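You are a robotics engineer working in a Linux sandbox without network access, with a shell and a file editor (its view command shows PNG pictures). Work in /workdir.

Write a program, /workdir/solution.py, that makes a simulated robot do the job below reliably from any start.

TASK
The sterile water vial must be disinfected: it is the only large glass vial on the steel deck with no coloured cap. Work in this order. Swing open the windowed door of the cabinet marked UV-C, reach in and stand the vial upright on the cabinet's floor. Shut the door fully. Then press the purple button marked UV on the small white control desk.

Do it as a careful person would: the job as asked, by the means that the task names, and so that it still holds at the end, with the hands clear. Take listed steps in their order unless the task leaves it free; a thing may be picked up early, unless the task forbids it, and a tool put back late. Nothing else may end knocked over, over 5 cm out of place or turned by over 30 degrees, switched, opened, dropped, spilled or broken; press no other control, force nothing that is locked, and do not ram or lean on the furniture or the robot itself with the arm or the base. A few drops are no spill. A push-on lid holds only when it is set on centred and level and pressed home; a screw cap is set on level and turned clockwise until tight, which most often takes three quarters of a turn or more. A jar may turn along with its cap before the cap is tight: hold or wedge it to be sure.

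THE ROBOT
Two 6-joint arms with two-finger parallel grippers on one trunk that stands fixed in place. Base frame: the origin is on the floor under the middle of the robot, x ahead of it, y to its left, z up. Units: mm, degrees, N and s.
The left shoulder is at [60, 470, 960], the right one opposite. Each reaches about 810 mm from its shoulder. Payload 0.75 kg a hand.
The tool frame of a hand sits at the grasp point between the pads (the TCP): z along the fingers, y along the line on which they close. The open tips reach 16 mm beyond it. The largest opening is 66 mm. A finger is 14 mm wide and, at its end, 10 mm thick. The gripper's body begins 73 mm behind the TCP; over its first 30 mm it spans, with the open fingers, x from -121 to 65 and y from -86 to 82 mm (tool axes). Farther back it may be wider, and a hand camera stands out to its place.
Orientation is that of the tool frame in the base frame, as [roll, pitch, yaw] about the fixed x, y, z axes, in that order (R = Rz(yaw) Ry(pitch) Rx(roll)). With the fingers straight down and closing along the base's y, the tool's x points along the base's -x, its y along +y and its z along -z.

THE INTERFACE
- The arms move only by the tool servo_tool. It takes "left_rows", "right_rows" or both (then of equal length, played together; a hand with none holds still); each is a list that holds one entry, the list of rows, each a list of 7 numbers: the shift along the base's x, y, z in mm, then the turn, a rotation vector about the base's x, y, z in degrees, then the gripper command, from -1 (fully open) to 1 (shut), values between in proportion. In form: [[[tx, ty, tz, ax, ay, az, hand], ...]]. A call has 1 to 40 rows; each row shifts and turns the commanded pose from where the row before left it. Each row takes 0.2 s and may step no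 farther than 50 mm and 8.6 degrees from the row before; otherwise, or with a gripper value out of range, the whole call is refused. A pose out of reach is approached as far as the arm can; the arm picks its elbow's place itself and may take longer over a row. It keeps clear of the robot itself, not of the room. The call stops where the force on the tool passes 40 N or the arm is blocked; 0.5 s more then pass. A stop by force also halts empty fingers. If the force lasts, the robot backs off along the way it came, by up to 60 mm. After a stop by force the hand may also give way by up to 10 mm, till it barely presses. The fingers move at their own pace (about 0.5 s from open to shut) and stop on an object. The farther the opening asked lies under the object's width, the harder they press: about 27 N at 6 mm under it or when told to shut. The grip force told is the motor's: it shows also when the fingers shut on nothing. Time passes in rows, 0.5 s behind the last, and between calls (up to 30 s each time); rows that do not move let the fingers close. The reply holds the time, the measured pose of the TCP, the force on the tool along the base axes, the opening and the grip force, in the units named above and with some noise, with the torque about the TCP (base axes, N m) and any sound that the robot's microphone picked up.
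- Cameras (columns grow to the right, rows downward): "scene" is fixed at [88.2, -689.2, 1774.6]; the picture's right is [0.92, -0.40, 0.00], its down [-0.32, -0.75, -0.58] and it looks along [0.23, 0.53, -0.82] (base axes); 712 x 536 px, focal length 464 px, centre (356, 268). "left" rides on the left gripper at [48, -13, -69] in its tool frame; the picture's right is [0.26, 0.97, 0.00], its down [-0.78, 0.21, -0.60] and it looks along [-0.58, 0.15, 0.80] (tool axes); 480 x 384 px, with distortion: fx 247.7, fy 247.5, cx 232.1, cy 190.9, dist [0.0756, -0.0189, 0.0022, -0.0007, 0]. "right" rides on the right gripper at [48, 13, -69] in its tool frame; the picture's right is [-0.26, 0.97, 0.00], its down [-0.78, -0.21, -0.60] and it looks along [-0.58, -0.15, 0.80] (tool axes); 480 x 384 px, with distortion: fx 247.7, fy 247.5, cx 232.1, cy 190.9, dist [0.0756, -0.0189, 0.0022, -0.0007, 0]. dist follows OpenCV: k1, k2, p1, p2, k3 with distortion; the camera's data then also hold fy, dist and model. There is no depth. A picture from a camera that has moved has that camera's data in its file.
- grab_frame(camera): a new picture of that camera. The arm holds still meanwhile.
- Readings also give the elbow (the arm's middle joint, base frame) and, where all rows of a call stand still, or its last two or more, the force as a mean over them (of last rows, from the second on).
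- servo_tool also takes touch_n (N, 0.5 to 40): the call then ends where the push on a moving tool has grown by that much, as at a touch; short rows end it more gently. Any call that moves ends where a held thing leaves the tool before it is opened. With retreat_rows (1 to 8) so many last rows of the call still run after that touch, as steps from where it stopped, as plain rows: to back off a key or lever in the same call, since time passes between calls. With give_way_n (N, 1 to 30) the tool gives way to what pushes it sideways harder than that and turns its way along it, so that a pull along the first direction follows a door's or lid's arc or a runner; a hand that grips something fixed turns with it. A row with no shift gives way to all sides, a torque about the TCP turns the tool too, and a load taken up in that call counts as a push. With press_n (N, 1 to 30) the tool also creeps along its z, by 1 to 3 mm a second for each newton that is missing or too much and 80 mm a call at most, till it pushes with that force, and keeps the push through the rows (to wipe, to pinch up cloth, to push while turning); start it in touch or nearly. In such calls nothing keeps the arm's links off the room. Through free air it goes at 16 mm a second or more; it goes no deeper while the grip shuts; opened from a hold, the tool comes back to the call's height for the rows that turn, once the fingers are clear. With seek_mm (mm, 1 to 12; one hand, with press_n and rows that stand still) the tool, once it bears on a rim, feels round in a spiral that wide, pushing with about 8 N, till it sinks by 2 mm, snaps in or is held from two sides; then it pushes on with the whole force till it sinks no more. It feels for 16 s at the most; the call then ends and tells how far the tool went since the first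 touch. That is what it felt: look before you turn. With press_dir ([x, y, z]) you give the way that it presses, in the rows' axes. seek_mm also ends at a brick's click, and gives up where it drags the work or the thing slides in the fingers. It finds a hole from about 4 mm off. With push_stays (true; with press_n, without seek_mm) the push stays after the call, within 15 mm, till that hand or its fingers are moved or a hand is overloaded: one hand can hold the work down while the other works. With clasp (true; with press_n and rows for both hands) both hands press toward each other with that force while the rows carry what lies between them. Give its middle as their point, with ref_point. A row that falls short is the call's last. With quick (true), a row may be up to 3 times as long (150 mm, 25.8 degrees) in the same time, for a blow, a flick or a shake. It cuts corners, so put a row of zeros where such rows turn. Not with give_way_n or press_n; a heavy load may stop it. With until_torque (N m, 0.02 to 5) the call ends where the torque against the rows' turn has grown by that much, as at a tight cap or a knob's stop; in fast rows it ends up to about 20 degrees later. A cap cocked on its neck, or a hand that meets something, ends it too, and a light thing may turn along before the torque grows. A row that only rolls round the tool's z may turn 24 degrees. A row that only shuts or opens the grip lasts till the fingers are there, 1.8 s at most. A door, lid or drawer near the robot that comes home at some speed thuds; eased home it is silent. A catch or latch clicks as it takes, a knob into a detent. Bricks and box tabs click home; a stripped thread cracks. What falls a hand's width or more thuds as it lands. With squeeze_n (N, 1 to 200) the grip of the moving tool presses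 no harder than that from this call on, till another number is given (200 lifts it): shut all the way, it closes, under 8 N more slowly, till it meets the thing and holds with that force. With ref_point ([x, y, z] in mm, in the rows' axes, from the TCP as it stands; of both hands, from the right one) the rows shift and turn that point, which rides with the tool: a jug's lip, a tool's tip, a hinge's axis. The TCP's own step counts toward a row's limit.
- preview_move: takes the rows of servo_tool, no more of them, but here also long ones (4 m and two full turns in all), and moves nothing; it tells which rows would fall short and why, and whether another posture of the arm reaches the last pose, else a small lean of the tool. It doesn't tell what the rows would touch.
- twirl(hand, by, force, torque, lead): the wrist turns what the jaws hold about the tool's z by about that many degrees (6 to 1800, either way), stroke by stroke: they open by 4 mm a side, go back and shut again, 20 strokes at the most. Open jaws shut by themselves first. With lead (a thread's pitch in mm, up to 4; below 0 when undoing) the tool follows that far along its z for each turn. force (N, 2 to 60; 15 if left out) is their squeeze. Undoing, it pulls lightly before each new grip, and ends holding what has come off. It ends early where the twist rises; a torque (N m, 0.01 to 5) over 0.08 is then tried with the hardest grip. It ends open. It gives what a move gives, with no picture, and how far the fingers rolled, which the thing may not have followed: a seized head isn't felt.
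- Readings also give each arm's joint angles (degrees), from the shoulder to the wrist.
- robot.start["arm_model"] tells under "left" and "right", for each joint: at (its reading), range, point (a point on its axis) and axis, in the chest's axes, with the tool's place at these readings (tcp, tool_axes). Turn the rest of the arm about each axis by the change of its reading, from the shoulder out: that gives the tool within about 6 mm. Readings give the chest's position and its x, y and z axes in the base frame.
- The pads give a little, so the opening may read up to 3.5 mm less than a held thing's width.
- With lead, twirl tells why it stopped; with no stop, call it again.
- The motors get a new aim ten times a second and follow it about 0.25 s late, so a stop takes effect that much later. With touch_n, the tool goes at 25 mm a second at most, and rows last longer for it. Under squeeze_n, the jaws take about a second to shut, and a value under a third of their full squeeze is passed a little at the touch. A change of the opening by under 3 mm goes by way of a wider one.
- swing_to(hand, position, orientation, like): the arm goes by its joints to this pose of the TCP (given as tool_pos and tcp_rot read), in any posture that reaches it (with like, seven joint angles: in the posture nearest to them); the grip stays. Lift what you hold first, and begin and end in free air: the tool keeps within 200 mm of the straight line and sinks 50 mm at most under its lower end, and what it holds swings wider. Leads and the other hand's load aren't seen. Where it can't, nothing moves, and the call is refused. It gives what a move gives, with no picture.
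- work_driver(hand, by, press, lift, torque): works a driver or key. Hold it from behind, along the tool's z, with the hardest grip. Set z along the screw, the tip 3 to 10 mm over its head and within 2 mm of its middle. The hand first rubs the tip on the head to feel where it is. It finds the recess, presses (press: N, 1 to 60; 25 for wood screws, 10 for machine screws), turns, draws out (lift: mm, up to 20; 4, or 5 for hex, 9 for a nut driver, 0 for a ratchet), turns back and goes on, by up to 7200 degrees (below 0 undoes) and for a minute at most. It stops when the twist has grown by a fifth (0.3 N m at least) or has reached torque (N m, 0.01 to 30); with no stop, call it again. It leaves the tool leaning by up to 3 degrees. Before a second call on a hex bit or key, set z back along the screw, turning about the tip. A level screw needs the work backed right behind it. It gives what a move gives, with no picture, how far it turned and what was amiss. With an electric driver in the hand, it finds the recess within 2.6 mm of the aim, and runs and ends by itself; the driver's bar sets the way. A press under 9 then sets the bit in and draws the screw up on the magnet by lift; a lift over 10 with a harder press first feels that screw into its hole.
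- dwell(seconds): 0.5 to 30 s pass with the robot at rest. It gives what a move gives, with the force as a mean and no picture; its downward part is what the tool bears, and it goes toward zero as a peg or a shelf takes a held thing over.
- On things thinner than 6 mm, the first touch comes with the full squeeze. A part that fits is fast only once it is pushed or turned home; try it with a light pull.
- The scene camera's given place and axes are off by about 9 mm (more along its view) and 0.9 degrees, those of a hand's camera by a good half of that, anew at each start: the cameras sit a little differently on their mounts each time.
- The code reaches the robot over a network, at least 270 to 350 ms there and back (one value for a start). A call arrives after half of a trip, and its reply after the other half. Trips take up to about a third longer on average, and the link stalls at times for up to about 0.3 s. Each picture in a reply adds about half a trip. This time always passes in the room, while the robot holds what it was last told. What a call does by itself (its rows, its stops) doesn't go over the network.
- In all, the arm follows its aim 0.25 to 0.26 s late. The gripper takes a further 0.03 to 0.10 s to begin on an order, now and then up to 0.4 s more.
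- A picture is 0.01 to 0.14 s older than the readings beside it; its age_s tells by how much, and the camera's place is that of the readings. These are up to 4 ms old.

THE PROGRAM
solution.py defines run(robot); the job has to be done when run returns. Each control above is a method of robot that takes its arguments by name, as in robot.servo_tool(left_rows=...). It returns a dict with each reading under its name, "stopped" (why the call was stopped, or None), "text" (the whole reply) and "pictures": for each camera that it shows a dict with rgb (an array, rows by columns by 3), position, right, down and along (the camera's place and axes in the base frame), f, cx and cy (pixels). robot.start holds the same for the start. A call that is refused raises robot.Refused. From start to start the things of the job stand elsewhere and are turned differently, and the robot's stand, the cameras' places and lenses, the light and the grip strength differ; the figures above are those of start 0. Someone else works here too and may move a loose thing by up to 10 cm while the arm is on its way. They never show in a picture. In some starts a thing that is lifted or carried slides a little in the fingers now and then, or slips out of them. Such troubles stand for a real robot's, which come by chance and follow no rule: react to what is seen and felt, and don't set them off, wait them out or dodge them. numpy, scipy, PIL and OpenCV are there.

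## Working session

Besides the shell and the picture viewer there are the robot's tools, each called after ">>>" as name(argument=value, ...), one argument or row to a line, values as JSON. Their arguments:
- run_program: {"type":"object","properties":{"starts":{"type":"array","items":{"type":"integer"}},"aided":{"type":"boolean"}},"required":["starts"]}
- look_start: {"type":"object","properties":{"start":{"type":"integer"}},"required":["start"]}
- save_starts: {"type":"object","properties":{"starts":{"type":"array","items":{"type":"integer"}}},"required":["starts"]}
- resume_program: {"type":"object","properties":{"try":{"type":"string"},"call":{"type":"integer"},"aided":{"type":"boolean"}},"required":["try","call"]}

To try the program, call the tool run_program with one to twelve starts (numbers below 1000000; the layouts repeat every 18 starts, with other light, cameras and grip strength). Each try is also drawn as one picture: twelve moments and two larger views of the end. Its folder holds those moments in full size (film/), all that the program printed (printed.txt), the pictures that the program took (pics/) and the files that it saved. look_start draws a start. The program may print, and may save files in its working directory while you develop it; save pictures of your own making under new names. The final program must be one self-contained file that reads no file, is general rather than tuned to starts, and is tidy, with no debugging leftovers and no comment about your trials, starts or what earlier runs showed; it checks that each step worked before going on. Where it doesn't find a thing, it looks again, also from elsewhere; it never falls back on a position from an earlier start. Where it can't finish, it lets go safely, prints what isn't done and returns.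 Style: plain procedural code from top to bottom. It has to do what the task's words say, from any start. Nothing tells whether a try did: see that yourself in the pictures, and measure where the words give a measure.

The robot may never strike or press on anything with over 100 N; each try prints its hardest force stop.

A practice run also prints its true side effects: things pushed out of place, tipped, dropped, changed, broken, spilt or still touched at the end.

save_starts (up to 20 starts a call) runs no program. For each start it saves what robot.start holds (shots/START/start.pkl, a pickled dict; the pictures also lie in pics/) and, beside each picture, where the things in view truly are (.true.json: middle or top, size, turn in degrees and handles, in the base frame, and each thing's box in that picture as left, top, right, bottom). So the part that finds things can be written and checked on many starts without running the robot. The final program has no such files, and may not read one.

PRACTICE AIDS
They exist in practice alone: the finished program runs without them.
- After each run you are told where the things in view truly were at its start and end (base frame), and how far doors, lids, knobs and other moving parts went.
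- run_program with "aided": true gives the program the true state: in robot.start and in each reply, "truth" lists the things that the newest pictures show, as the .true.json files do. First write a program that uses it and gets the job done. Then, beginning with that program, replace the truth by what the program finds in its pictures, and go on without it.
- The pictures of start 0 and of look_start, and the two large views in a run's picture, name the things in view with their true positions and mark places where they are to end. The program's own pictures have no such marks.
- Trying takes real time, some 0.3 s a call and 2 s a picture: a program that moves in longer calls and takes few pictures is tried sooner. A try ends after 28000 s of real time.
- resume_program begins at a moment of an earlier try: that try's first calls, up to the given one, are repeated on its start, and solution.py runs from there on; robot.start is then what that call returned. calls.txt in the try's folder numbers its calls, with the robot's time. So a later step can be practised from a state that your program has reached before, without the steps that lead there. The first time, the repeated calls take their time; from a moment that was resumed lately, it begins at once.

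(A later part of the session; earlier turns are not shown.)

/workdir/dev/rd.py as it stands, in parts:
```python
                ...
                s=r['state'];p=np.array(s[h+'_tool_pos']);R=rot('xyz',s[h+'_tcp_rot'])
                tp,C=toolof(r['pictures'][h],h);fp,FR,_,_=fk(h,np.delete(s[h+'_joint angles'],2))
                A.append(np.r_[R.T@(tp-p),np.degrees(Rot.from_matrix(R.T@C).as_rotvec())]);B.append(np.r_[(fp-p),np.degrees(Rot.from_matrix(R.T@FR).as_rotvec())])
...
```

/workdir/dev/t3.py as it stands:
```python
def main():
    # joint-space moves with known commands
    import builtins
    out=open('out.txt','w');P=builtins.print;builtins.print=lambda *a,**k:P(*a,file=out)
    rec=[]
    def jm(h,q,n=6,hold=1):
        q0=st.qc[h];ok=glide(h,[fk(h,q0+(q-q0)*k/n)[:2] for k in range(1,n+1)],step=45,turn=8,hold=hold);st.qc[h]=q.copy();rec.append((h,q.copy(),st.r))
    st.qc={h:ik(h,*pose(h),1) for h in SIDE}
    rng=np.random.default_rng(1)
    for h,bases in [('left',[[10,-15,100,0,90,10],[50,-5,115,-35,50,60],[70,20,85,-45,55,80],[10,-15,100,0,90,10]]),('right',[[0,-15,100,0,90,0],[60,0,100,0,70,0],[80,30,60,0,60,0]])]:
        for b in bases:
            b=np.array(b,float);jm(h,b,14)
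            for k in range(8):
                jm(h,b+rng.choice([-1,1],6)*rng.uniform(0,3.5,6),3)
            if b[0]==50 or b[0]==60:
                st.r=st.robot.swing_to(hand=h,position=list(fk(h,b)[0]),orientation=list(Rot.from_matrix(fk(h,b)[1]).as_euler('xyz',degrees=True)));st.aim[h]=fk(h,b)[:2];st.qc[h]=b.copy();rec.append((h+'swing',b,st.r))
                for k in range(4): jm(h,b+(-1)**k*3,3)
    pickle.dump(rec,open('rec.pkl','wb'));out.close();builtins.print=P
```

View /tmp/m.png

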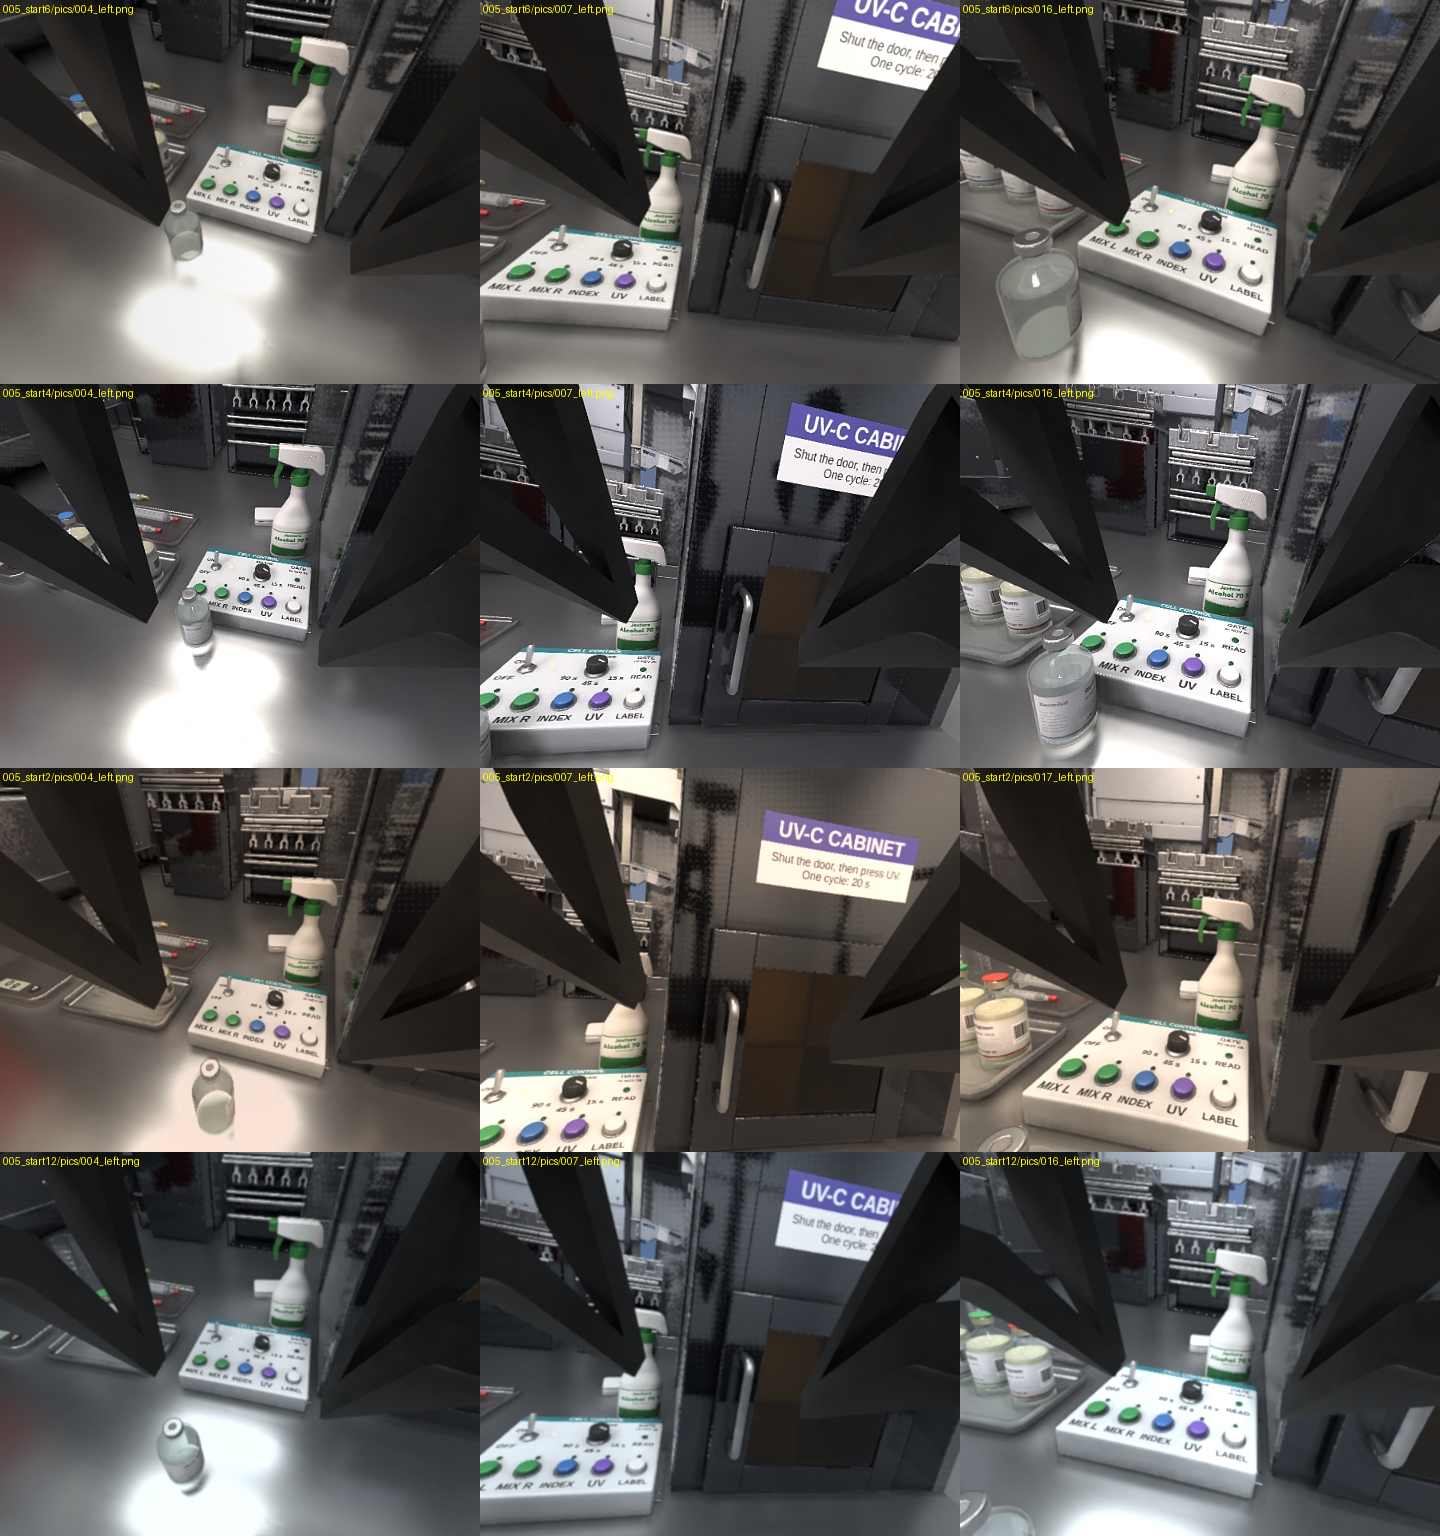

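```bash
mkdir -p /workdir/dev/src; cd /workdir/dev/src
cat > a_arm.py <<'EOF'
"""Disinfect the sterile water vial: open the UV-C cabinet, stand the vial inside, shut the door, press UV.

The right hand works the door; the left hand carries the vial and presses the button. Poses are given in the
cell's frame: its origin lies on the floor under the door's hinge, x points into the cabinet, y to the left and
z up. Where the cell stands, and how each arm's readings differ from its true pose, is measured with the hand
cameras. Units: mm, degrees, N.
"""
from types import SimpleNamespace

import cv2
import numpy as np
from scipy.optimize import least_squares
from scipy.spatial.transform import Rotation

SIDE = {"left": 1, "right": -1}
WIDE = 66.0
JOINT_RANGE = np.array([[-170, 170], [-100, 66], [14, 174], [-168, 168], [-98, 118], [-168, 168]])
JOINT_FRICTION = np.array([0.15, 0.75, 0.35, 0.15, 0.2, 0.15])

job = SimpleNamespace()


class Trouble(Exception):
    """A step cannot be finished."""


# ---------------------------------------------------------------- geometry of the arms

def euler(axes, angles):
    return Rotation.from_euler(axes, angles, degrees=True).as_matrix()


def turn(vector):
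    return Rotation.from_rotvec(vector, degrees=True).as_matrix()


def turn_vector(matrix):
    return Rotation.from_matrix(matrix).as_rotvec(degrees=True)


def facing(yaw, pitch):
    """Tool orientation with the jaws level, heading along yaw and dipping by pitch (90: fingers down)."""
    return euler("ZY", [yaw, 90 + pitch])


def shoulder(hand):
    return np.array([60.0, 470.0 * SIDE[hand], 960.0])


def forward(hand, q):
    """Tool pose in the base frame for six joint angles."""
    sign = -SIDE[hand]
    upper = euler("ZY", [sign * q[0], q[1]])
    fore = upper @ euler("y", q[2])
    tool = fore @ euler("ZYZ", [sign * q[3], q[4], sign * q[5]])
    return shoulder(hand) + upper @ [59.55, 0, 300] + 300 * fore[:, 2] + 200 * tool[:, 2], tool


def inverse(hand, p, R, bend):
    """Joint angles for a tool pose in the base frame; bend is the sign of the wrist's bend."""
    sign = -SIDE[hand]
    wrist = p - 200 * R[:, 2] - shoulder(hand)
    upper = np.hypot(59.55, 300)
    span = min(np.linalg.norm(wrist), upper + 299.99)
    heading = np.degrees(np.arctan2(wrist[1], wrist[0]))
    lean = np.degrees(np.arctan2(np.hypot(wrist[0], wrist[1]), wrist[2]))
    lift = lean - np.degrees(np.arccos((upper**2 + span**2 - 300**2) / (2 * upper * span)) + np.arctan2(59.55, 300))
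    fore = lean + np.degrees(np.arccos((300**2 + span**2 - upper**2) / (600 * span)))
    m = euler("ZY", [heading, fore]).T @ R
    roll = np.degrees(np.arctan2(bend * m[1, 2], bend * m[0, 2]))
    pitch = bend * np.degrees(np.arccos(np.clip(m[2, 2], -1, 1)))
    spin = np.degrees(np.arctan2(bend * m[2, 1], -bend * m[2, 0]))
    return np.array([sign * heading, lift, fore - lift, sign * roll, pitch, sign * spin])


def true_pose(hand, q, cell, error):
    """Where the tool really is in the cell, given the joint readings and the arm's errors."""
    p, R = forward(hand, q + error[:6])
    back = euler("z", -cell[3])
    return back @ (p + R @ error[9:] - cell[:3]), back @ R @ turn(error[6:9])


def joints_for(hand, p, R):
    """The joint readings at which the tool really has this pose in the cell."""
    arm = job.arms[hand]
    forth = euler("z", job.cell[3])
    R = forth @ R @ turn(arm.error[6:9]).T
    return inverse(hand, forth @ p + job.cell[:3] - R @ arm.error[9:], R, arm.bend) - arm.error[:6]


def within_range(q):
    return bool(np.all((q > JOINT_RANGE[:, 0]) & (q < JOINT_RANGE[:, 1])))


def read_pose(hand):
    return np.array(job.reply[hand + "_tool_pos"]), euler("xyz", job.reply[hand + "_tcp_rot"])


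def read_joints(hand):
    return inverse(hand, *read_pose(hand), job.arms[hand].bend)


def pose(hand):
    return true_pose(hand, read_joints(hand), job.cell, job.arms[hand].error)


def opening(hand):
    return job.reply[hand + "_grip_width"]


# ---------------------------------------------------------------- moving

def follow(hand, path, learn=True, **options):
    """Lead the joints along a path, one row a point, making up for their sag and friction.

    Returns why the motion was stopped, or None."""
    arm = job.arms[hand]
    for first in range(0, len(path), 40):
        q = read_joints(hand) if first == 0 else path[first - 1]
        p0, R0 = forward(hand, arm.command)
        rows = []
        for target in path[first:first + 40]:
            arm.drag = np.clip(arm.drag + (target - q) / 0.15, -1, 1)
            arm.command = target + arm.sag + JOINT_FRICTION * arm.drag
            p, R = forward(hand, arm.command)
            rows.append([*(p - p0).tolist(), *turn_vector(R @ R0.T).tolist(), 1 - 2 * arm.width / WIDE])
            q, p0, R0 = target, p, R
        job.reply = job.robot.servo_tool(**{hand + "_rows": [rows]}, **options)
        if job.reply["stopped"]:
            arm.command = read_joints(hand)
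            return job.reply["stopped"]
    if learn:
        arm.sag = arm.command - read_joints(hand) - JOINT_FRICTION * arm.drag
    return None


def between(start, end, step):
    """Poses along the straight way from one pose to another."""
    shift, twist = end[0] - start[0], turn_vector(end[1] @ start[1].T)
    count = int(np.ceil(max(np.linalg.norm(shift) / step, np.linalg.norm(twist) / min(5, step / 4), 1e-3)))
    return [(start[0] + f * shift, turn(f * twist) @ start[1]) for f in np.arange(1, count + 1) / count]


def glide(hand, stations, step=22, **options):
    """Move on straight lines through poses in the cell. Returns why the motion was stopped, or None."""
    here, path = pose(hand), []
    for p, R in stations:
        there = np.array(p, float), R
        path += [joints_for(hand, *point) for point in between(here, there, step)]
        here = there
    return follow(hand, path + path[-1:], **options)


def go(hand, p, R, within=None, step=22):
    """Move to a pose through free air and, if a tolerance is given, correct until it is met."""
    for _ in range(7):
        stopped = glide(hand, [(p, R)], step)
        if stopped:
            raise Trouble(f"the {hand} arm was stopped on its way: {stopped}")
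        if within is None or np.linalg.norm(pose(hand)[0] - p) < within:
            return


def swing(hand, p, R, bend):
    """Go by the joints to a pose in the cell, with the wrist bent the given way."""
    arm = job.arms[hand]
    arm.bend = bend
    q = joints_for(hand, np.array(p, float), R)
    p, R = forward(hand, q)
    angles = Rotation.from_matrix(R).as_euler("xyz", degrees=True)
    job.reply = job.robot.swing_to(hand=hand, position=p.tolist(), orientation=angles.tolist(),
                                   like=np.insert(q, 2, 0).tolist())
    arm.bend = 1 if job.reply[hand + "_joint angles"][5] > 0 else -1
    arm.command = read_joints(hand)
    if job.reply["stopped"] or arm.bend != bend:
        raise Trouble(f"the {hand} arm did not reach its posture")


def set_jaws(hand, width, **options):
    """Open or shut the jaws where the hand is, and return the opening reached."""
    job.arms[hand].width = width
    rows = [[0, 0, 0, 0, 0, 0, 1 - 2 * width / WIDE]] * 4
    job.reply = job.robot.servo_tool(**{hand + "_rows": [rows]}, **options)
    return opening(hand)


EOF
cat > b_see.py <<'EOF'
# ---------------------------------------------------------------- fitting outlines to pictures
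# An outline is a set of points with tangents. Each point names a blend of red, green and blue
# that is higher to its right, as the camera sees it, than to its left.

LIGHT = np.array([1, 1, 1]) / 3
VIOLET = np.array([0, -1, 1.0])
AMBER = np.array([1, 0, -1.0])
GREEN = np.array([-1, 1, 0.0])
BLUE = np.array([-1, 0, 1.0])


def grid(*axes):
    return np.stack(np.meshgrid(*axes, indexing="ij"), -1).reshape(-1, len(axes)).astype(float)


def unit(v):
    return v / (np.linalg.norm(v, axis=-1, keepdims=True) + 1e-9)


def line(a, b, count, margin=0.05):
    a, b = np.array(a, float), np.array(b, float)
    return a + np.linspace(margin, 1 - margin, count)[:, None] * (b - a), np.tile(unit(b - a), (count, 1))


def ring(centre, radius, count):
    """A level circle, clockwise from above."""
    a = np.linspace(0, 2 * np.pi, count, endpoint=False)
    return centre + radius * np.c_[np.cos(a), -np.sin(a), 0 * a], np.c_[-np.sin(a), -np.cos(a), 0 * a]


def pixels(picture, c):
    """Pixels of points given in the camera's axes."""
    x, y = c[..., 0] / np.maximum(c[..., 2], 1e-3), c[..., 1] / np.maximum(c[..., 2], 1e-3)
    k1, k2, p1, p2, k3 = picture["dist"]
    r2 = np.minimum(x * x + y * y, 2.5)
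    g = 1 + r2 * (k1 + r2 * (k2 + r2 * k3))
    x, y = x * g + 2 * p1 * x * y + p2 * (r2 + 2 * x * x), y * g + p1 * (r2 + 2 * y * y) + 2 * p2 * x * y
    return np.stack([picture["f"] * x + picture["cx"], picture["fy"] * y + picture["cy"]], -1)


def project(picture, eye, axes, points, tangents):
    """Pixels and normals of an outline, for one camera pose or many."""
    c = (points - eye[..., None, :]) @ axes
    uv = pixels(picture, c)
    d = unit(pixels(picture, c + 0.5 * tangents @ axes) - uv)
    return uv, np.stack([-d[..., 1], d[..., 0]], -1)


def in_picture(picture, uv, margin=3):
    height, width = picture["rgb"].shape[:2]
    return np.all((uv > margin) & (uv < np.array([width, height]) - 1 - margin), -1)


def sample(image, uv):
    flat = uv.astype(np.float32).reshape(-1, uv.shape[-2], 2)
    values = cv2.remap(image, flat[..., 0], flat[..., 1], cv2.INTER_LINEAR, borderMode=cv2.BORDER_REPLICATE)
    return values.reshape(*uv.shape[:-1], *image.shape[2:])


def outline_scores(picture, outline, blends, guesses, use, blur):
    """How well the picture's edges bear out the outline, for each of many guesses of its parameters."""
    image = cv2.GaussianBlur(picture["rgb"].astype(np.float32), (0, 0), blur)
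    level = image.mean(2, keepdims=True) + 15
    gx, gy = (cv2.Sobel(image, -1, *order, scale=blur / 3) / level for order in ((1, 0), (0, 1)))
    scores = []
    for part in np.array_split(guesses, 1 + len(guesses) // 500):
        uv, normal = (a[:, use] for a in outline(part))
        edge = ((sample(gx, uv) * normal[..., :1] + sample(gy, uv) * normal[..., 1:]) * blends[use]).sum(2)
        scores.append(np.clip(edge * in_picture(picture, uv, 0), -0.05, 0.25).mean(1))
    return np.concatenate(scores)


def nearest_edges(image, uv, normal, blends, reach):
    """Offset along its normal and strength of the best edge near each outline point."""
    offsets = np.arange(-reach - 1, reach + 1.01, 0.5)
    across = uv[:, None] + offsets[:, None] * normal[:, None]
    along = np.stack([normal[:, 1], -normal[:, 0]], -1)[:, None]
    profile = sum(sample(image, across + k * along) for k in (-1.5, 0, 1.5)) / 3
    value = (profile * blends[:, None]).sum(2)
    rise, offsets = value[:, 4:] - value[:, :-4], offsets[2:-2]
    peak = np.zeros(rise.shape, bool)
    peak[:, 1:-1] = (rise[:, 1:-1] >= rise[:, 2:]) & (rise[:, 1:-1] > rise[:, :-2])
    strength = peak * np.minimum(rise / (profile.mean(2)[:, 2:-2] + 15), 0.5) * np.exp(-0.5 * (offsets / reach) ** 2)
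    i, k = np.arange(len(uv)), np.clip(strength.argmax(1), 1, len(offsets) - 2)
    a, b, c = rise[i, k - 1], rise[i, k], rise[i, k + 1]
    return offsets[k] + 0.25 * np.clip((a - c) / np.minimum(a - 2 * b + c, -1e-6), -1, 1), strength[i, k]


def fit_outline(picture, outline, blends, spread, x, reaches, visible):
    """Draw an outline onto the picture's edges. Its parameters x are expected within spread of zero."""
    image = cv2.GaussianBlur(picture["rgb"].astype(np.float32), (0, 0), 0.8)
    spread = np.array(spread, float)
    for reach in reaches:
        uv, normal = outline(x)
        shown = in_picture(picture, uv) & visible(x)
        offset, strength = nearest_edges(image, uv, normal, blends, reach)
        edges, found = uv + offset[:, None] * normal, shown & (strength > 0.04)
        for scale in (reach / 2, reach / 4, reach / 4):
            nudged = np.vstack([x, x + 0.01 * np.diag(spread)])
            misses = ((outline(nudged)[0] - edges) * normal).sum(2)[:, found]
            miss, slope = misses[0], (misses[1:] - misses[0]) / 0.01
            weight = 1 / (1 + (miss / scale) ** 2) / 1.5**2
            firmness = (slope * weight) @ slope.T + np.eye(len(x))
            x = x - spread * np.linalg.solve(firmness, slope @ (weight * miss) + x / spread)
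    uv = outline(x)[0]
    hit = found & (abs(((uv - edges) * normal).sum(1)) < 1)
    return SimpleNamespace(x=x, uv=uv, shown=shown, hit=hit, cov=np.linalg.inv(firmness) * np.outer(spread, spread))


# ---------------------------------------------------------------- the hand cameras

def camera_as_read(picture):
    u, _, v = np.linalg.svd(np.array([picture["right"], picture["down"], picture["along"]], float).T)
    return np.array(picture["position"], float), u @ v


def finger_outline():
    """The edges of both fingertips, fully open, in the tool's axes."""
    parts = []
    near, far = np.array([10.47, 32.1, 16]), np.array([0.36, 32.1, 16])
    for side in (1, -1):
        for a, b, count, margin in ((near + [6.3, 12.4, -30], near, 14, 0.05), (near, far, 7, 0.2),
                                    (far, far + [-12.5, 2.9, -40], 14, 0.05)):
            points, tangents = line(a * [1, side, 1], b * [1, side, 1], count, margin)
            parts.append((points, side * tangents))
    return (np.vstack(column) for column in zip(*parts))


def measure_mount(hand, picture):
    """Find how the camera sits on the hand from the open fingers, and keep the best such measurement."""
    arm = job.arms[hand]
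    points, tangents = finger_outline()
    blends, everything = np.tile(LIGHT, (len(points), 1)), np.ones(len(points), bool)
    eye, axes = arm.told_mount

    def outline(x):
        return project(picture, eye + x[..., 3:], turn(x[..., :3]) @ axes, points, tangents)

    guesses = grid([0], [0], [0], np.arange(-12, 13), np.arange(-12, 13), np.arange(-12, 13, 2))
    guesses[:, 3:] = guesses[:, 3:] @ axes.T
    guess = guesses[outline_scores(picture, outline, blends, guesses, everything, 2).argmax()]
    fit = fit_outline(picture, outline, blends, [0.35] * 3 + [4] * 3, guess, (6, 4, 3, 2), lambda x: everything)
    if fit.hit.mean() > arm.mount_quality:
        arm.mount, arm.mount_quality = (eye + fit.x[3:], turn(fit.x[:3]) @ axes), fit.hit.mean()


def make_view(hand, picture):
    """A picture with the joint readings and the jaws' opening that belong to it."""
    arm = job.arms[hand]
    eye, axes = camera_as_read(picture)
    R = axes @ arm.told_mount[1].T
    q = inverse(hand, eye - R @ arm.told_mount[0], R, arm.bend)
    if arm.mount_quality < 0.93 and opening(hand) > WIDE - 1:
        measure_mount(hand, picture)
    return SimpleNamespace(hand=hand, picture=picture, q=q, width=opening(hand))


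def look(hand):
    return make_view(hand, job.robot.grab_frame(camera=hand)["pictures"][hand])


def tool_of(view):
    return true_pose(view.hand, view.q, job.cell, job.arms[view.hand].error)


def camera_on(hand, p, R):
    eye, axes = job.arms[hand].mount
    return p + R @ eye, R @ axes


def behind_fingers(view, p, R, points):
    """Which points of the cell the fingers hide when the tool has the given pose."""
    eye = job.arms[view.hand].mount[0]
    ways, steps = (points - p) @ R - eye, np.arange(20, 130, 3.0)
    x, y, z = np.moveaxis(eye + unit(ways)[..., None, :] * steps[:, None], -1, 0)
    back, out = 16 - z, abs(y) - view.width / 2
    bulge = np.clip(back - 35, 0, 15)
    inside = (back > -2.5) & (out > -2.5) & (out < 4.5 + 0.4 * back + bulge)
    inside &= (x > -3.5 - 0.24 * back) & (x < 11.5 + 0.24 * back + bulge / 2)
    return (inside & (steps < np.linalg.norm(ways, axis=-1, keepdims=True))).any(-1)


# ---------------------------------------------------------------- finding the cell

DECK_Z = 780.0
HANDLE = np.array([-32.1, 265.4, 940.0])
UV_BUTTON = np.array([17.0, 421.5, 824.9])
BUTTON_PITCH = np.array([0, 40.8, 0])


def cell_outline(eye, door_angle):
    """Names, points, tangents and colour blends of the sign, the desk with its buttons, and the door."""
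    parts = []

    def add(name, blend, points, tangents):
        parts.append(([name] * len(points), points, tangents, np.tile(blend, (len(points), 1))))

    def add_edges(name, blend, corners):
        for a, b in zip(corners, corners[1:]):
            add(name, blend, *line(a, b, int(np.linalg.norm(np.subtract(a, b)) / 15) + 2))

    def on_front(x, corners):
        return [(x, y, z) for y, z in corners]

    left, right, top, band, bottom = 245.9, 46.9, 1197.1, 1167.1, 1122.2
    if eye[0] < -40:
        add_edges("sign", VIOLET, on_front(15.3, [(left, top), (right, top), (right, band), (left, band), (left, top)]))
        add_edges("sign", LIGHT, on_front(15.3, [(right, band), (right, bottom), (left, bottom), (left, band)]))

    left, right, near, stripe, far, z = 568.9, 355.7, -19, 126, 139.8, 817.9
    add_edges("desk", GREEN, [(far, left, z), (far, right, z)])
    add_edges("desk", GREEN, [(stripe, right, z), (stripe, left, z)])
    add_edges("desk", LIGHT, [(stripe, right, z), (near, right, z)])
    add_edges("desk", LIGHT, [(near, left, z), (stripe, left, z)])
    for k, blend in enumerate((VIOLET, BLUE, GREEN, GREEN)):
        centre = UV_BUTTON + k * BUTTON_PITCH
        points, tangents = ring(centre, 9.8, 10)
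        points[:, 2] += np.clip(0.3 * (centre - points) @ unit((eye - centre) * [1, 1, 0]), -1.5, 1.5)
        add("buttons", blend, points, tangents)

    if door_angle is not None:
        swung = euler("z", door_angle)
        left, right, top, bottom = 239.8, 42.4, 1025.3, 837.9
        window = on_front(4.1, [(left, top), (right, top), (right, bottom), (left, bottom), (left, top)])
        add_edges("door", AMBER, list(window @ swung.T))
        bar, up = swung @ HANDLE * [1, 1, 0], np.array([0, 0, 1.0])
        flank = 5 * unit(np.cross(bar - eye, up))
        add("door", LIGHT, *line(bar + flank + 985 * up, bar + flank + 875 * up, 12))
        add("door", LIGHT, *line(bar - flank + 875 * up, bar - flank + 985 * up, 12))
    return (np.concatenate(column) for column in zip(*parts))


def sight_cell(view, door_angle):
    """Measure the tool's pose in the cell from one picture; None if the cell is not recognised."""
    picture = view.picture
    p, R = tool_of(view)
    eye, axes = camera_on(view.hand, p, R)
    _, points, tangents, blends = cell_outline(eye, door_angle)

    def outline(x):
        return project(picture, *camera_on(view.hand, p + x[..., 3:], turn(x[..., :3]) @ R), points, tangents)

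    def visible(x):
        return ~behind_fingers(view, p + x[3:], turn(x[:3]) @ R, points)

    def fit_from(x, reaches):
        return fit_outline(picture, outline, blends, [4] * 3 + [15] * 3, x, reaches, visible)

    def share(fit):
        return fit.hit.sum() / max(fit.shown.sum(), 50)

    nothing = np.zeros(6)
    fits = [fit_from(nothing, reaches) for reaches in ((5, 3, 2), (14, 10, 7, 5, 3, 2))]
    use = visible(nothing) & in_picture(picture, outline(nothing)[0], -10)
    if max(map(share, fits)) < 0.8 and use.sum() > 20:
        guesses = grid(np.arange(-12, 13), np.arange(-12, 13), np.arange(-6, 7, 3), [0], [0], [0])
        guesses[:, :3] = guesses[:, :3] @ axes.T
        tried = []
        for guess in guesses[np.argsort(-outline_scores(picture, outline, blends, guesses, use, 4))]:
            if all(np.linalg.norm(guess - other) > 2.5 for other in tried):
                tried.append(guess)
                fits.append(fit_from(guess, (28, 20, 14, 10, 7, 5, 3, 2)))
            if len(tried) == 8:
                break
    fit = max(fits, key=lambda f: f.hit.sum())
    if share(fit) < 0.6:
        return None
    doubt = 0.3 * fit.cov + np.diag([0.08] * 3 + [0.5] * 3) ** 2
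    eye, axes = camera_on(view.hand, p + fit.x[3:], turn(fit.x[:3]) @ R)
    return SimpleNamespace(view=view, eye=eye, axes=axes, weight=np.linalg.cholesky(np.linalg.inv(doubt)).T)


def calibrate(view, door_angle=0):
    """Add a picture of the cell to the estimate of where it stands and of the arms' errors."""
    sighting = sight_cell(view, door_angle)
    if sighting is None:
        return False
    job.sightings.append(sighting)
    spread = np.r_[100, 100, 10, 2, 2 * ([2.5, 1, 1, 6, 1.5, 3] + [0.5] * 3 + [2.5] * 3)]
    expected = np.r_[job.cell[:2], np.zeros(26)]

    def misses(x):
        errors = {"left": x[4:16], "right": x[16:]}
        parts = [(x - expected) / spread]
        for s in job.sightings:
            hand = s.view.hand
            p, R = true_pose(hand, s.view.q, x[:4], errors[hand])
            seen = s.axes @ job.arms[hand].mount[1].T
            parts.append(s.weight @ np.r_[turn_vector(seen @ R.T), s.eye - seen @ job.arms[hand].mount[0] - p])
        return np.concatenate(parts)

    x = least_squares(misses, np.r_[job.cell, job.arms["left"].error, job.arms["right"].error], x_scale=spread,
                      loss="soft_l1", f_scale=3, ftol=1e-4).x
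    job.cell, job.arms["left"].error, job.arms["right"].error = x[:4], x[4:16], x[16:]
    return True


def colour_spots(view, low, high):
    """Places, at the buttons' height, of the spots with a hue in the given range on a white ground."""
    picture = view.picture
    rgb = cv2.GaussianBlur(picture["rgb"].astype(np.float32), (0, 0), 1)
    ground = cv2.morphologyEx(rgb, cv2.MORPH_CLOSE, np.ones((35, 35), np.uint8))
    hue, saturation, _ = cv2.split(cv2.cvtColor(rgb / (ground + 1), cv2.COLOR_RGB2HSV))
    mask = (hue > low) & (hue < high) & (saturation > 0.25) & (ground.min(2) > 60)
    _, _, stats, centres = cv2.connectedComponentsWithStats(mask.astype(np.uint8))
    centres = centres[1:][stats[1:, cv2.CC_STAT_AREA] > 15]
    if len(centres) == 0:
        return []
    lens = np.array([[picture["f"], 0, picture["cx"]], [0, picture["fy"], picture["cy"]], [0, 0, 1]])
    flat = cv2.undistortPoints(centres[:, None], lens, np.array(picture["dist"]))[:, 0]
    eye, axes = camera_on(view.hand, *tool_of(view))
    rays = np.c_[flat, np.ones(len(flat))] @ axes.T
    return [eye + ray * (UV_BUTTON[2] - eye[2]) / ray[2] for ray in rays if ray[2] < -0.2]


def spot_uv_button(view):
    """The purple button, known by the blue one and the green one next in its row; None if not seen."""
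    purple, blue, green = (colour_spots(view, *hues) for hues in ((240, 310), (190, 235), (95, 170)))
    rows = [(np.linalg.norm(b - u - BUTTON_PITCH) + np.linalg.norm(g - b - BUTTON_PITCH), u)
            for u in purple for b in blue for g in green]
    miss, place = min(rows, key=lambda row: row[0], default=(np.inf, None))
    return place if miss < 35 else None


def begin(robot):
    job.robot, job.reply = robot, robot.start
    job.cell, job.sightings, job.arms = np.zeros(4), [], {}
    for hand in SIDE:
        p, R = read_pose(hand)
        eye, axes = camera_as_read(robot.start["pictures"][hand])
        mount = R.T @ (eye - p), R.T @ axes
        bend = 1 if robot.start[hand + "_joint angles"][5] > 0 else -1
        job.arms[hand] = SimpleNamespace(bend=bend, command=inverse(hand, p, R, bend), sag=np.zeros(6),
                                         drag=np.zeros(6), width=WIDE, error=np.zeros(12),
                                         told_mount=mount, mount=mount, mount_quality=0.6)


EOF
cd /workdir/dev; cat > L.py <<'EOF'
import pickle,json,glob,time,sys,os
exec(''.join(open(f).read() for f in sorted(glob.glob('/workdir/dev/src/*.py'))))
np.set_printoptions(precision=1,suppress=True,linewidth=170)
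def load(s): return pickle.load(open(f'/workdir/shots/{s}/start.pkl','rb'))
def truth(s): return {t['name']:t for t in json.load(open(f'/workdir/shots/{s}/pics/000_scene.true.json'))['things']}
def save(n,im): cv2.imwrite(n,np.ascontiguousarray(im[...,::-1]))
EOF
cat > e1.py <<'EOF'
from L import *
for s in range(36):
    d=load(s);begin(SimpleNamespace(start=d));t=time.time()
    v={h:make_view(h,d['pictures'][h]) for h in SIDE};t1=time.time()
    H=np.array(truth(s)['ultraviolet cabinet door']['pivot'])
    u=spot_uv_button(v['left'])
    if u is None: print(s,'none');continue
    job.cell[:2]=(u-UV_BUTTON)[:2];c0=job.cell[:3]-H
    ok=calibrate(v['left'])
    print(s,[round(job.arms[h].mount_quality,2) for h in SIDE],c0[:2],ok,job.cell-[*H,0],job.arms['left'].error[:6],round(t1-t,1),round(time.time()-t1,1))
EOF
python e1.py
```

```text
0 [np.float64(0.81), np.float64(0.96)] [ 1.4 10.5] True [-2.2  0.6 -1.1  0.1] [ 0.1 -0.1 -0.1  1.2 -0.1 -0.2] 0.4 0.2
1 [np.float64(0.89), np.float64(0.97)] [-6.1 -8.6] True [-4.3  0.1 -3.3 -0.4] [-0.6 -0.1 -0.1 -0.2  0.2  0.9] 0.4 0.1
2 [np.float64(0.96), np.float64(0.96)] [-49.2 -29.2] True [ 3.2 19.7 -1.9 -0.4] [ 0.  -0.1 -0.1 -8.7  0.1  0.4] 0.2 0.1
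3 [0.6, np.float64(0.97)] [-17.2  -4.5] True [ 0.8  2.2 -3.7 -0.4] [-0.5 -0.5 -0.5 -0.7 -0.6  0.8] 0.2 0.1
4 [np.float64(0.96), np.float64(0.74)] [-5.4  1.8] True [-2.2  1.3 -3.2  0.2] [ 0.3 -0.1 -0.   0.   0.4 -0.4] 0.2 0.1
5 [np.float64(0.99), np.float64(1.0)] [18.5  0.6] True [-8.  -6.9 -5.   0.2] [ 0.1  0.2  0.2  2.4  1.1 -0.2] 0.2 0.1
6 [np.float64(0.93), np.float64(0.94)] [23.2 12.7] True [-3.1 -3.2 -2.4 -0.3] [-0.7  0.1  0.1  3.4  0.4  0.9] 0.2 0.1
7 [np.float64(0.96), np.float64(0.97)] [ 0.5 11.8] True [ 0.8 -1.7 -2.6  0.5] [ 0.7 -0.2 -0.1  0.9  0.  -1. ] 0.2 0.1
8 [np.float64(0.87), np.float64(0.79)] [11.2 24.3] True [-1.7 -0.7  0.9 -0. ] [-0.3 -0.3 -0.3  2.9 -0.8  0.1] 0.2 0.1
9 [np.float64(0.93), np.float64(0.89)] [-1.3 -5.1] True [-0.1 -1.4 -2.5 -0.5] [-0.7 -0.3 -0.3  1.1 -0.3  1.1] 0.2 0.1
10 [np.float64(0.93), np.float64(0.97)] [-1.  10.6] True [-2.6 -1.5 -1.5  0.3] [ 0.3 -0.2 -0.2  1.  -0.2 -0.6] 0.2 0.1
11 [np.float64(0.91), np.float64(0.94)] [ -5.1 -18.6] True [-4.6  0.4 -7.8 -0.1] [-0.1  0.1  0.3 -0.8  1.6  0.2] 0.2 0.1
12 [np.float64(1.0), np.float64(0.99)] [-7.8  1.8] True [-0.8  1.6 -2.5  0.4] [ 0.6 -0.  -0.  -0.9  0.3 -0.9] 0.2 0.1
13 [np.float64(0.87), np.float64(0.81)] [5.1 2.1] True [-6.4 -1.2 -2.4  0.1] [ 0.  -0.   0.   1.3  0.4 -0.1] 0.2 0.1
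14 [np.float64(0.93), np.float64(0.87)] [ 15.9 -14.5] True [-7.2 -8.8 -4.4 -0.6] [-1.2 -0.1 -0.   3.   0.5  1.7] 0.2 0.1
15 [np.float64(1.0), np.float64(0.91)] [ -1.  -25.9] True [-7.4 -4.5 -7.3  0.1] [ 0.2  0.3  0.5 -1.3  2.  -0.4] 0.2 0.1
16 [np.float64(0.8), np.float64(0.83)] [-42.4 -41.5] True [ 8.1  6.1 -7.2 -1.3] [-1.4 -0.2 -0.1 -4.8  0.7  2.4] 0.2 0.1
17 [np.float64(0.96), np.float64(0.97)] [-25.2  -3.5] True [-2.6  4.3 -4.2  0.4] [ 0.8  0.   0.1 -2.7  0.7 -1.2] 0.2 0.1
18 [np.float64(0.86), np.float64(0.97)] [-1.9 12.2] True [-2.1  3.4 -0.5  0.1] [ 0.1 -0.1 -0.1  0.7 -0.3 -0.1] 0.2 0.1
19 [np.float64(0.94), np.float64(0.97)] [-1.7 -6.1] True [-4.6 -0.2 -4.4 -0.3] [-0.5 -0.  -0.   0.4  0.5  0.7] 0.2 0.1
20 [np.float64(0.94), np.float64(0.99)] [-87.4 -36.5] True [ 0.4  4.2 -5.6 -0.4] [ 0.2 -0.4 -0.3 -7.7  0.1  0.2] 0.2 0.1
21 [np.float64(0.81), np.float64(1.0)] [-16.5  -1.2] True [ 2.1  5.9  0.2 -0.4] [-0.5 -0.4 -0.4 -0.9 -0.9  0.8] 0.2 0.1
22 [np.float64(0.94), np.float64(0.61)] [-2.7 -1.2] True [-2.4  1.8 -3.6  0.1] [ 0.2  0.   0.1 -0.2  0.6 -0.3] 0.2 0.1
23 [np.float64(0.83), np.float64(0.97)] [12.5  3.7] True [-7.8 -8.  -4.5  0.3] [ 0.2  0.1  0.2  2.5  0.9 -0.4] 0.2 0.1
24 [np.float64(0.87), np.float64(0.97)] [31.5 12.3] True [-3.2 -8.8 -0.9 -0.2] [-0.6 -0.   0.   3.9  0.1  0.7] 0.2 0.1
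25 [np.float64(0.87), np.float64(0.83)] [ 2.9 10.6] True [-5.4  1.6 -2.9  0.4] [ 0.5 -0.   0.1  1.2  0.5 -0.8] 0.3 0.1
26 [np.float64(0.84), np.float64(0.96)] [15.3 21.4] True [-3.6 -4.4  1.5  0. ] [-0.2 -0.3 -0.3  3.5 -0.9 -0.1] 0.2 0.1
27 [np.float64(0.97), np.float64(0.97)] [-0.8 -1.7] True [-2.  -1.8 -2.4 -0.4] [-0.7 -0.3 -0.3  1.4 -0.3  0.9] 0.2 0.1
28 [np.float64(0.9), np.float64(0.87)] [-3.4 11.8] True [-2.4 -1.8 -0.9  0.3] [ 0.4 -0.3 -0.2  1.  -0.4 -0.6] 0.2 0.1
29 [np.float64(0.94), np.float64(0.91)] [ -8.7 -17.7] True [-5.4 -1.6 -6.6 -0.1] [-0.1  0.1  0.2 -0.5  1.2  0.1] 0.2 0.1
30 [np.float64(0.89), np.float64(0.97)] [-8.6  4.1] True [-3.5  1.  -3.1  0.4] [ 0.7 -0.   0.  -0.4  0.4 -0.9] 0.2 0.1
31 [np.float64(0.96), np.float64(0.7)] [ 3.  -0.4] True [-5.1 -1.9 -4.4  0.1] [ 0.1 -0.1  0.   1.2  0.6 -0.1] 0.2 0.1
32 [np.float64(0.93), np.float64(0.97)] [ 19.3 -19. ] True [-7.3 -7.2 -5.3 -0.7] [-1.3  0.   0.1  2.8  0.8  1.9] 0.2 0.1
33 [np.float64(0.97), np.float64(0.96)] [ -5.1 -22.4] True [-6.2 -3.7 -7.   0.1] [ 0.2  0.3  0.4 -1.4  1.8 -0.4] 0.2 0.1
34 [np.float64(1.0), np.float64(0.91)] [-36.6 -37. ] True [ 1.2 -4.2 -5.1 -0.9] [-0.9 -0.2 -0.1 -4.3  0.3  1.6] 0.2 0.1
35 [np.float64(0.93), np.float64(0.99)] [-25.6  -5.4] True [-2.5  5.  -4.8  0.4] [ 0.8 -0.   0.1 -2.7  0.8 -1.1] 0.2 0.1
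```

```bash
cd /workdir/dev
cat > src/d_job.py <<'EOF'
# ---------------------------------------------------------------- the steps

def in_cell(p):
    return euler("z", -job.cell[3]) @ (np.array(p, float) - job.cell[:3])


def find_cell():
    """Find the desk by its buttons, then take the measure of the cell with the left hand's camera."""
    view = make_view("left", job.robot.start["pictures"]["left"])
    lookouts = [(300, 300, 1120), (300, 100, 1120), (300, 500, 1120), (250, 250, 1180)]
    while (button := spot_uv_button(view)) is None:
        if not lookouts:
            raise Trouble("the control desk was not found")
        go("left", lookouts.pop(0), facing(0, 85))
        view = look("left")
    job.cell[:2] = (button - UV_BUTTON)[:2]
    calibrate(view)
    seen = 0
    for p, yaw, pitch in (((-200, 420, 1090), 0, 80), ((-200, 330, 1040), -20, 50), ((-160, 250, 1000), -15, 45)):
        go("left", p, facing(yaw, pitch))
        seen += calibrate(look("left"))
    if seen < 2:
        raise Trouble("the cabinet was not recognised")


def at_handle(angle, back=4):
    """The right hand's pose at the handle of the door when that stands at the given angle."""
    R = facing(angle + 20, 10)
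    return euler("z", angle) @ HANDLE - back * R[:, 2], R


def face_door():
    """Bring the right hand before the door and take the measure of that arm."""
    make_view("right", job.robot.start["pictures"]["right"])
    go("right", in_cell((310, -400, 1100)), facing(15, 90))
    look("right")
    swing("right", in_cell((330, -200, 1100)), facing(45, 1), -1)
    seen = 0
    for p, yaw, pitch in (((-200, 150, 1050), 25, 35), ((-200, 190, 1020), 20, 40), ((-170, 210, 980), 20, 30)):
        go("right", p, facing(yaw, pitch))
        seen += calibrate(look("right"))
    if seen < 2:
        raise Trouble("the right hand's camera did not find the door")


def take_handle(angle):
    job.arms["right"].width = 44
    go("right", *at_handle(angle, 60), within=4)
    go("right", *at_handle(angle, 25), within=3, step=12)
    go("right", *at_handle(angle), within=2.5, step=8)
    return 5 < set_jaws("right", 0) < 14


def swing_door(start, end, step=14, **options):
    angles = np.linspace(start, end, int(abs(end - start) / 3) + 2)[1:]
    return glide("right", [at_handle(a) for a in angles], step, **options)


EOF
cat > ov.py <<'EOF'

# ======== development overlay
import pickle
np.set_printoptions(precision=1,suppress=True,linewidth=170)
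LOG=[];OUT=open('out.txt','w')
def note(*a): print(*a,file=OUT,flush=True)
class Spy:
    def __init__(s,robot): s.r=robot;s.start=robot.start;s.Refused=robot.Refused;LOG.append(('start',{},robot.start,None))
    def __getattr__(s,n):
        def f(**k):
            r=getattr(s.r,n)(**k)
            import copy,sys
            fr=sys._getframe(1);names=[]
            while fr and fr.f_code.co_name not in('run','main','_run'): names.append(fr.f_code.co_name);fr=fr.f_back
            tag='<'.join(names[-1::-1][:3])
            LOG.append((n,k,r,dict(tag=tag,cell=job.cell.copy(),arms=copy.deepcopy(job.arms))))
            h='left' if 'left_rows' in k or k.get('hand')=='left' else 'right'
            if n in('servo_tool','swing_to'):
                old=job.reply;job.reply=r;p,R=pose(h);job.reply=old
                z=R[:,2]
                note(len(LOG)-1,f"{r['clock']:.0f}",tag,h[0],p,np.degrees([np.arctan2(z[1],z[0]),np.arcsin(-z[2]),np.arcsin(R[2,1])]),'F',np.round(r[h+'_force']).astype(int),'w',r[h+'_grip_width'],r[h+'_finger_force'],'q',np.round(np.delete(r[h+'_joint angles'],2)).astype(int),r['stopped'] or '',*[l for l in r['text'].split('\n') if 'sound' in l or 'hear' in l])
            else: note(len(LOG)-1,n,tag,k)
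            return r
        return f
_cal=calibrate
def calibrate(view,*a,**k):
    p0,R0=tool_of(view);ok=_cal(view,*a,**k);p,R=tool_of(view)
    note('   cal',view.hand,ok,'moved',p-p0,turn_vector(R@R0.T),'cell',job.cell,'err',job.arms[view.hand].error,'mq',round(job.arms[view.hand].mount_quality,2));return ok
def tr(n,r=None): return ([t for t in (r or job.reply).get('truth',[]) if t['name']==n] or [None])[0]
_run=globals().get('run')
def run(robot):
    spy=Spy(robot)
    try: (globals().get('main') or _run)(spy)
    finally: pickle.dump(LOG,open('log.pkl','wb'))
EOF
cat > mk.sh <<'EOF'
#!/bin/bash
# mk.sh [test.py] : solution + overlay (+ test main)
cd /workdir/dev; cat src/*.py ov.py $1 > ../solution.py; python -m py_compile ../solution.py
EOF
chmod +x mk.sh
cat > u1.py <<'EOF'
def main(robot):
    begin(robot);find_cell()
    go('left',(-200,440,1090),facing(0,80))
    face_door()
    ok=take_handle(0);note('handle',ok);look('right');robot.grab_frame(camera='scene')
    if not ok: return
    for a,b in((0,3),(3,8),(8,30),(30,55),(55,80)):
        s=swing_door(a,b)
        if s: note('stop',s);break
    note(tr('ultraviolet cabinet door',robot.grab_frame(camera='scene')))
    for p,y,pt in(((-200,330,1040),-20,50),((-160,250,1000),-20,45),((-120,220,960),-15,45),((-110,200,920),-10,25),((-60,190,920),-10,55)):
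        go('left',p,facing(y,pt),within=4);look('left')
    robot.grab_frame(camera='scene')
    go('left',(-160,250,1000),facing(-20,45));go('left',(-200,440,1090),facing(0,80))
    for a,b in((80,40),(40,10),(10,3),(3,0),(0,-1.5)):
        s=swing_door(a,b)
        if s: note('stop',s);break
    set_jaws('right',44)
    go('right',*at_handle(0,80));set_jaws('right',66);go('right',(-170,210,980),facing(20,30));calibrate(look('right'))
EOF
./mk.sh u1.py
```

```text
(no output)
```

>>> run_program(
  starts=[6],
  aided=true,
)

```text
start 6: the program ran to its end; ended at 90 s after 53 calls; force stops 1, the hardest at 40 N; side effects: none; picture: runs/007_start6/film.png
truly, at the start (base frame, mm): ultraviolet cabinet door middle [500.0, 15.0, 930.0], turned to 0.0 degrees (shut 0.0, open 120.0); sterile water vial middle [407.0, 402.0, 833.0], turned 118.0 degrees; ultraviolet start button middle [511.0, 286.0, 822.0], slid to -0.0 (shut 0.0, open 4.0); carousel index button middle [511.0, 327.0, 822.0], slid to -0.0 (shut 0.0, open 4.0); label print button middle [511.0, 246.0, 822.0], slid to -0.0 (shut 0.0, open 4.0); right mixer button middle [511.0, 368.0, 822.0], slid to -0.0 (shut 0.0, open 4.0); left mixer button middle [511.0, 409.0, 822.0], slid to -0.0 (shut 0.0, open 4.0); mix time dial middle [573.0, 310.0, 828.0], turned to -60.0 degrees (shut -60.0, open 60.0); flip cap middle [553.0, 532.0, 893.0], turned -96.0 degrees; cell power switch middle [583.0, 400.0, 838.0], turned to 22.0 degrees (shut -22.0, open 22.0); spray bottle trigger middle [695.0, 310.0, 960.0], turned to -0.0 degrees (shut 0.0, open 20.0)
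truly, at the end (base frame, mm): ultraviolet cabinet door middle [500.0, 15.0, 930.0], turned to -0.0 degrees (shut 0.0, open 120.0); sterile water vial middle [407.0, 402.0, 833.0], turned 118.0 degrees; UV cabinet floor top [615.0, 10.0, 810.0], turned -90.0 degrees; ultraviolet start button middle [511.0, 286.0, 822.0], slid to -0.0 (shut 0.0, open 4.0); label print button middle [511.0, 246.0, 822.0], slid to -0.0 (shut 0.0, open 4.0); carousel index button middle [511.0, 327.0, 822.0], slid to -0.0 (shut 0.0, open 4.0); right mixer button middle [511.0, 368.0, 822.0], slid to -0.0 (shut 0.0, open 4.0); left mixer button middle [511.0, 409.0, 822.0], slid to -0.0 (shut 0.0, open 4.0); mix time dial middle [573.0, 310.0, 828.0], turned to -60.0 degrees (shut -60.0, open 60.0); cell power switch middle [583.0, 400.0, 838.0], turned to 22.0 degrees (shut -22.0, open 22.0); flip cap middle [553.0, 532.0, 893.0], turned -96.0 degrees; large meropenem vial middle [553.0, 532.0, 837.0], turned -96.0 degrees; spray bottle middle [700.0, 280.0, 892.0], turned -80.0 degrees
truly, parts that move: ultraviolet cabinet door turns from 0 (shut) to 120 (open) degrees: 0 at the start, 0 to 81.3 on the way, -0 at the end; ultraviolet start button slides from 0 (shut) to 4 (open) mm: -0 at the start, -0 to -0 on the way, -0 at the end; carousel index button slides from 0 (shut) to 4 (open) mm: -0 at the start, -0 to -0 on the way, -0 at the end; label print button slides from 0 (shut) to 4 (open) mm: -0 at the start, -0 to -0 on the way, -0 at the end; right mixer button slides from 0 (shut) to 4 (open) mm: -0 at the start, -0 to -0 on the way, -0 at the end; left mixer button slides from 0 (shut) to 4 (open) mm: -0 at the start, -0 to -0 on the way, -0 at the end; mix time dial turns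 from -60 (shut) to 60 (open) degrees: -60 at the start, -60 to -60 on the way, -60 at the end; cell power switch turns from -22 (shut) to 22 (open) degrees: 22 at the start, 22 to 22 on the way, 22 at the end
```

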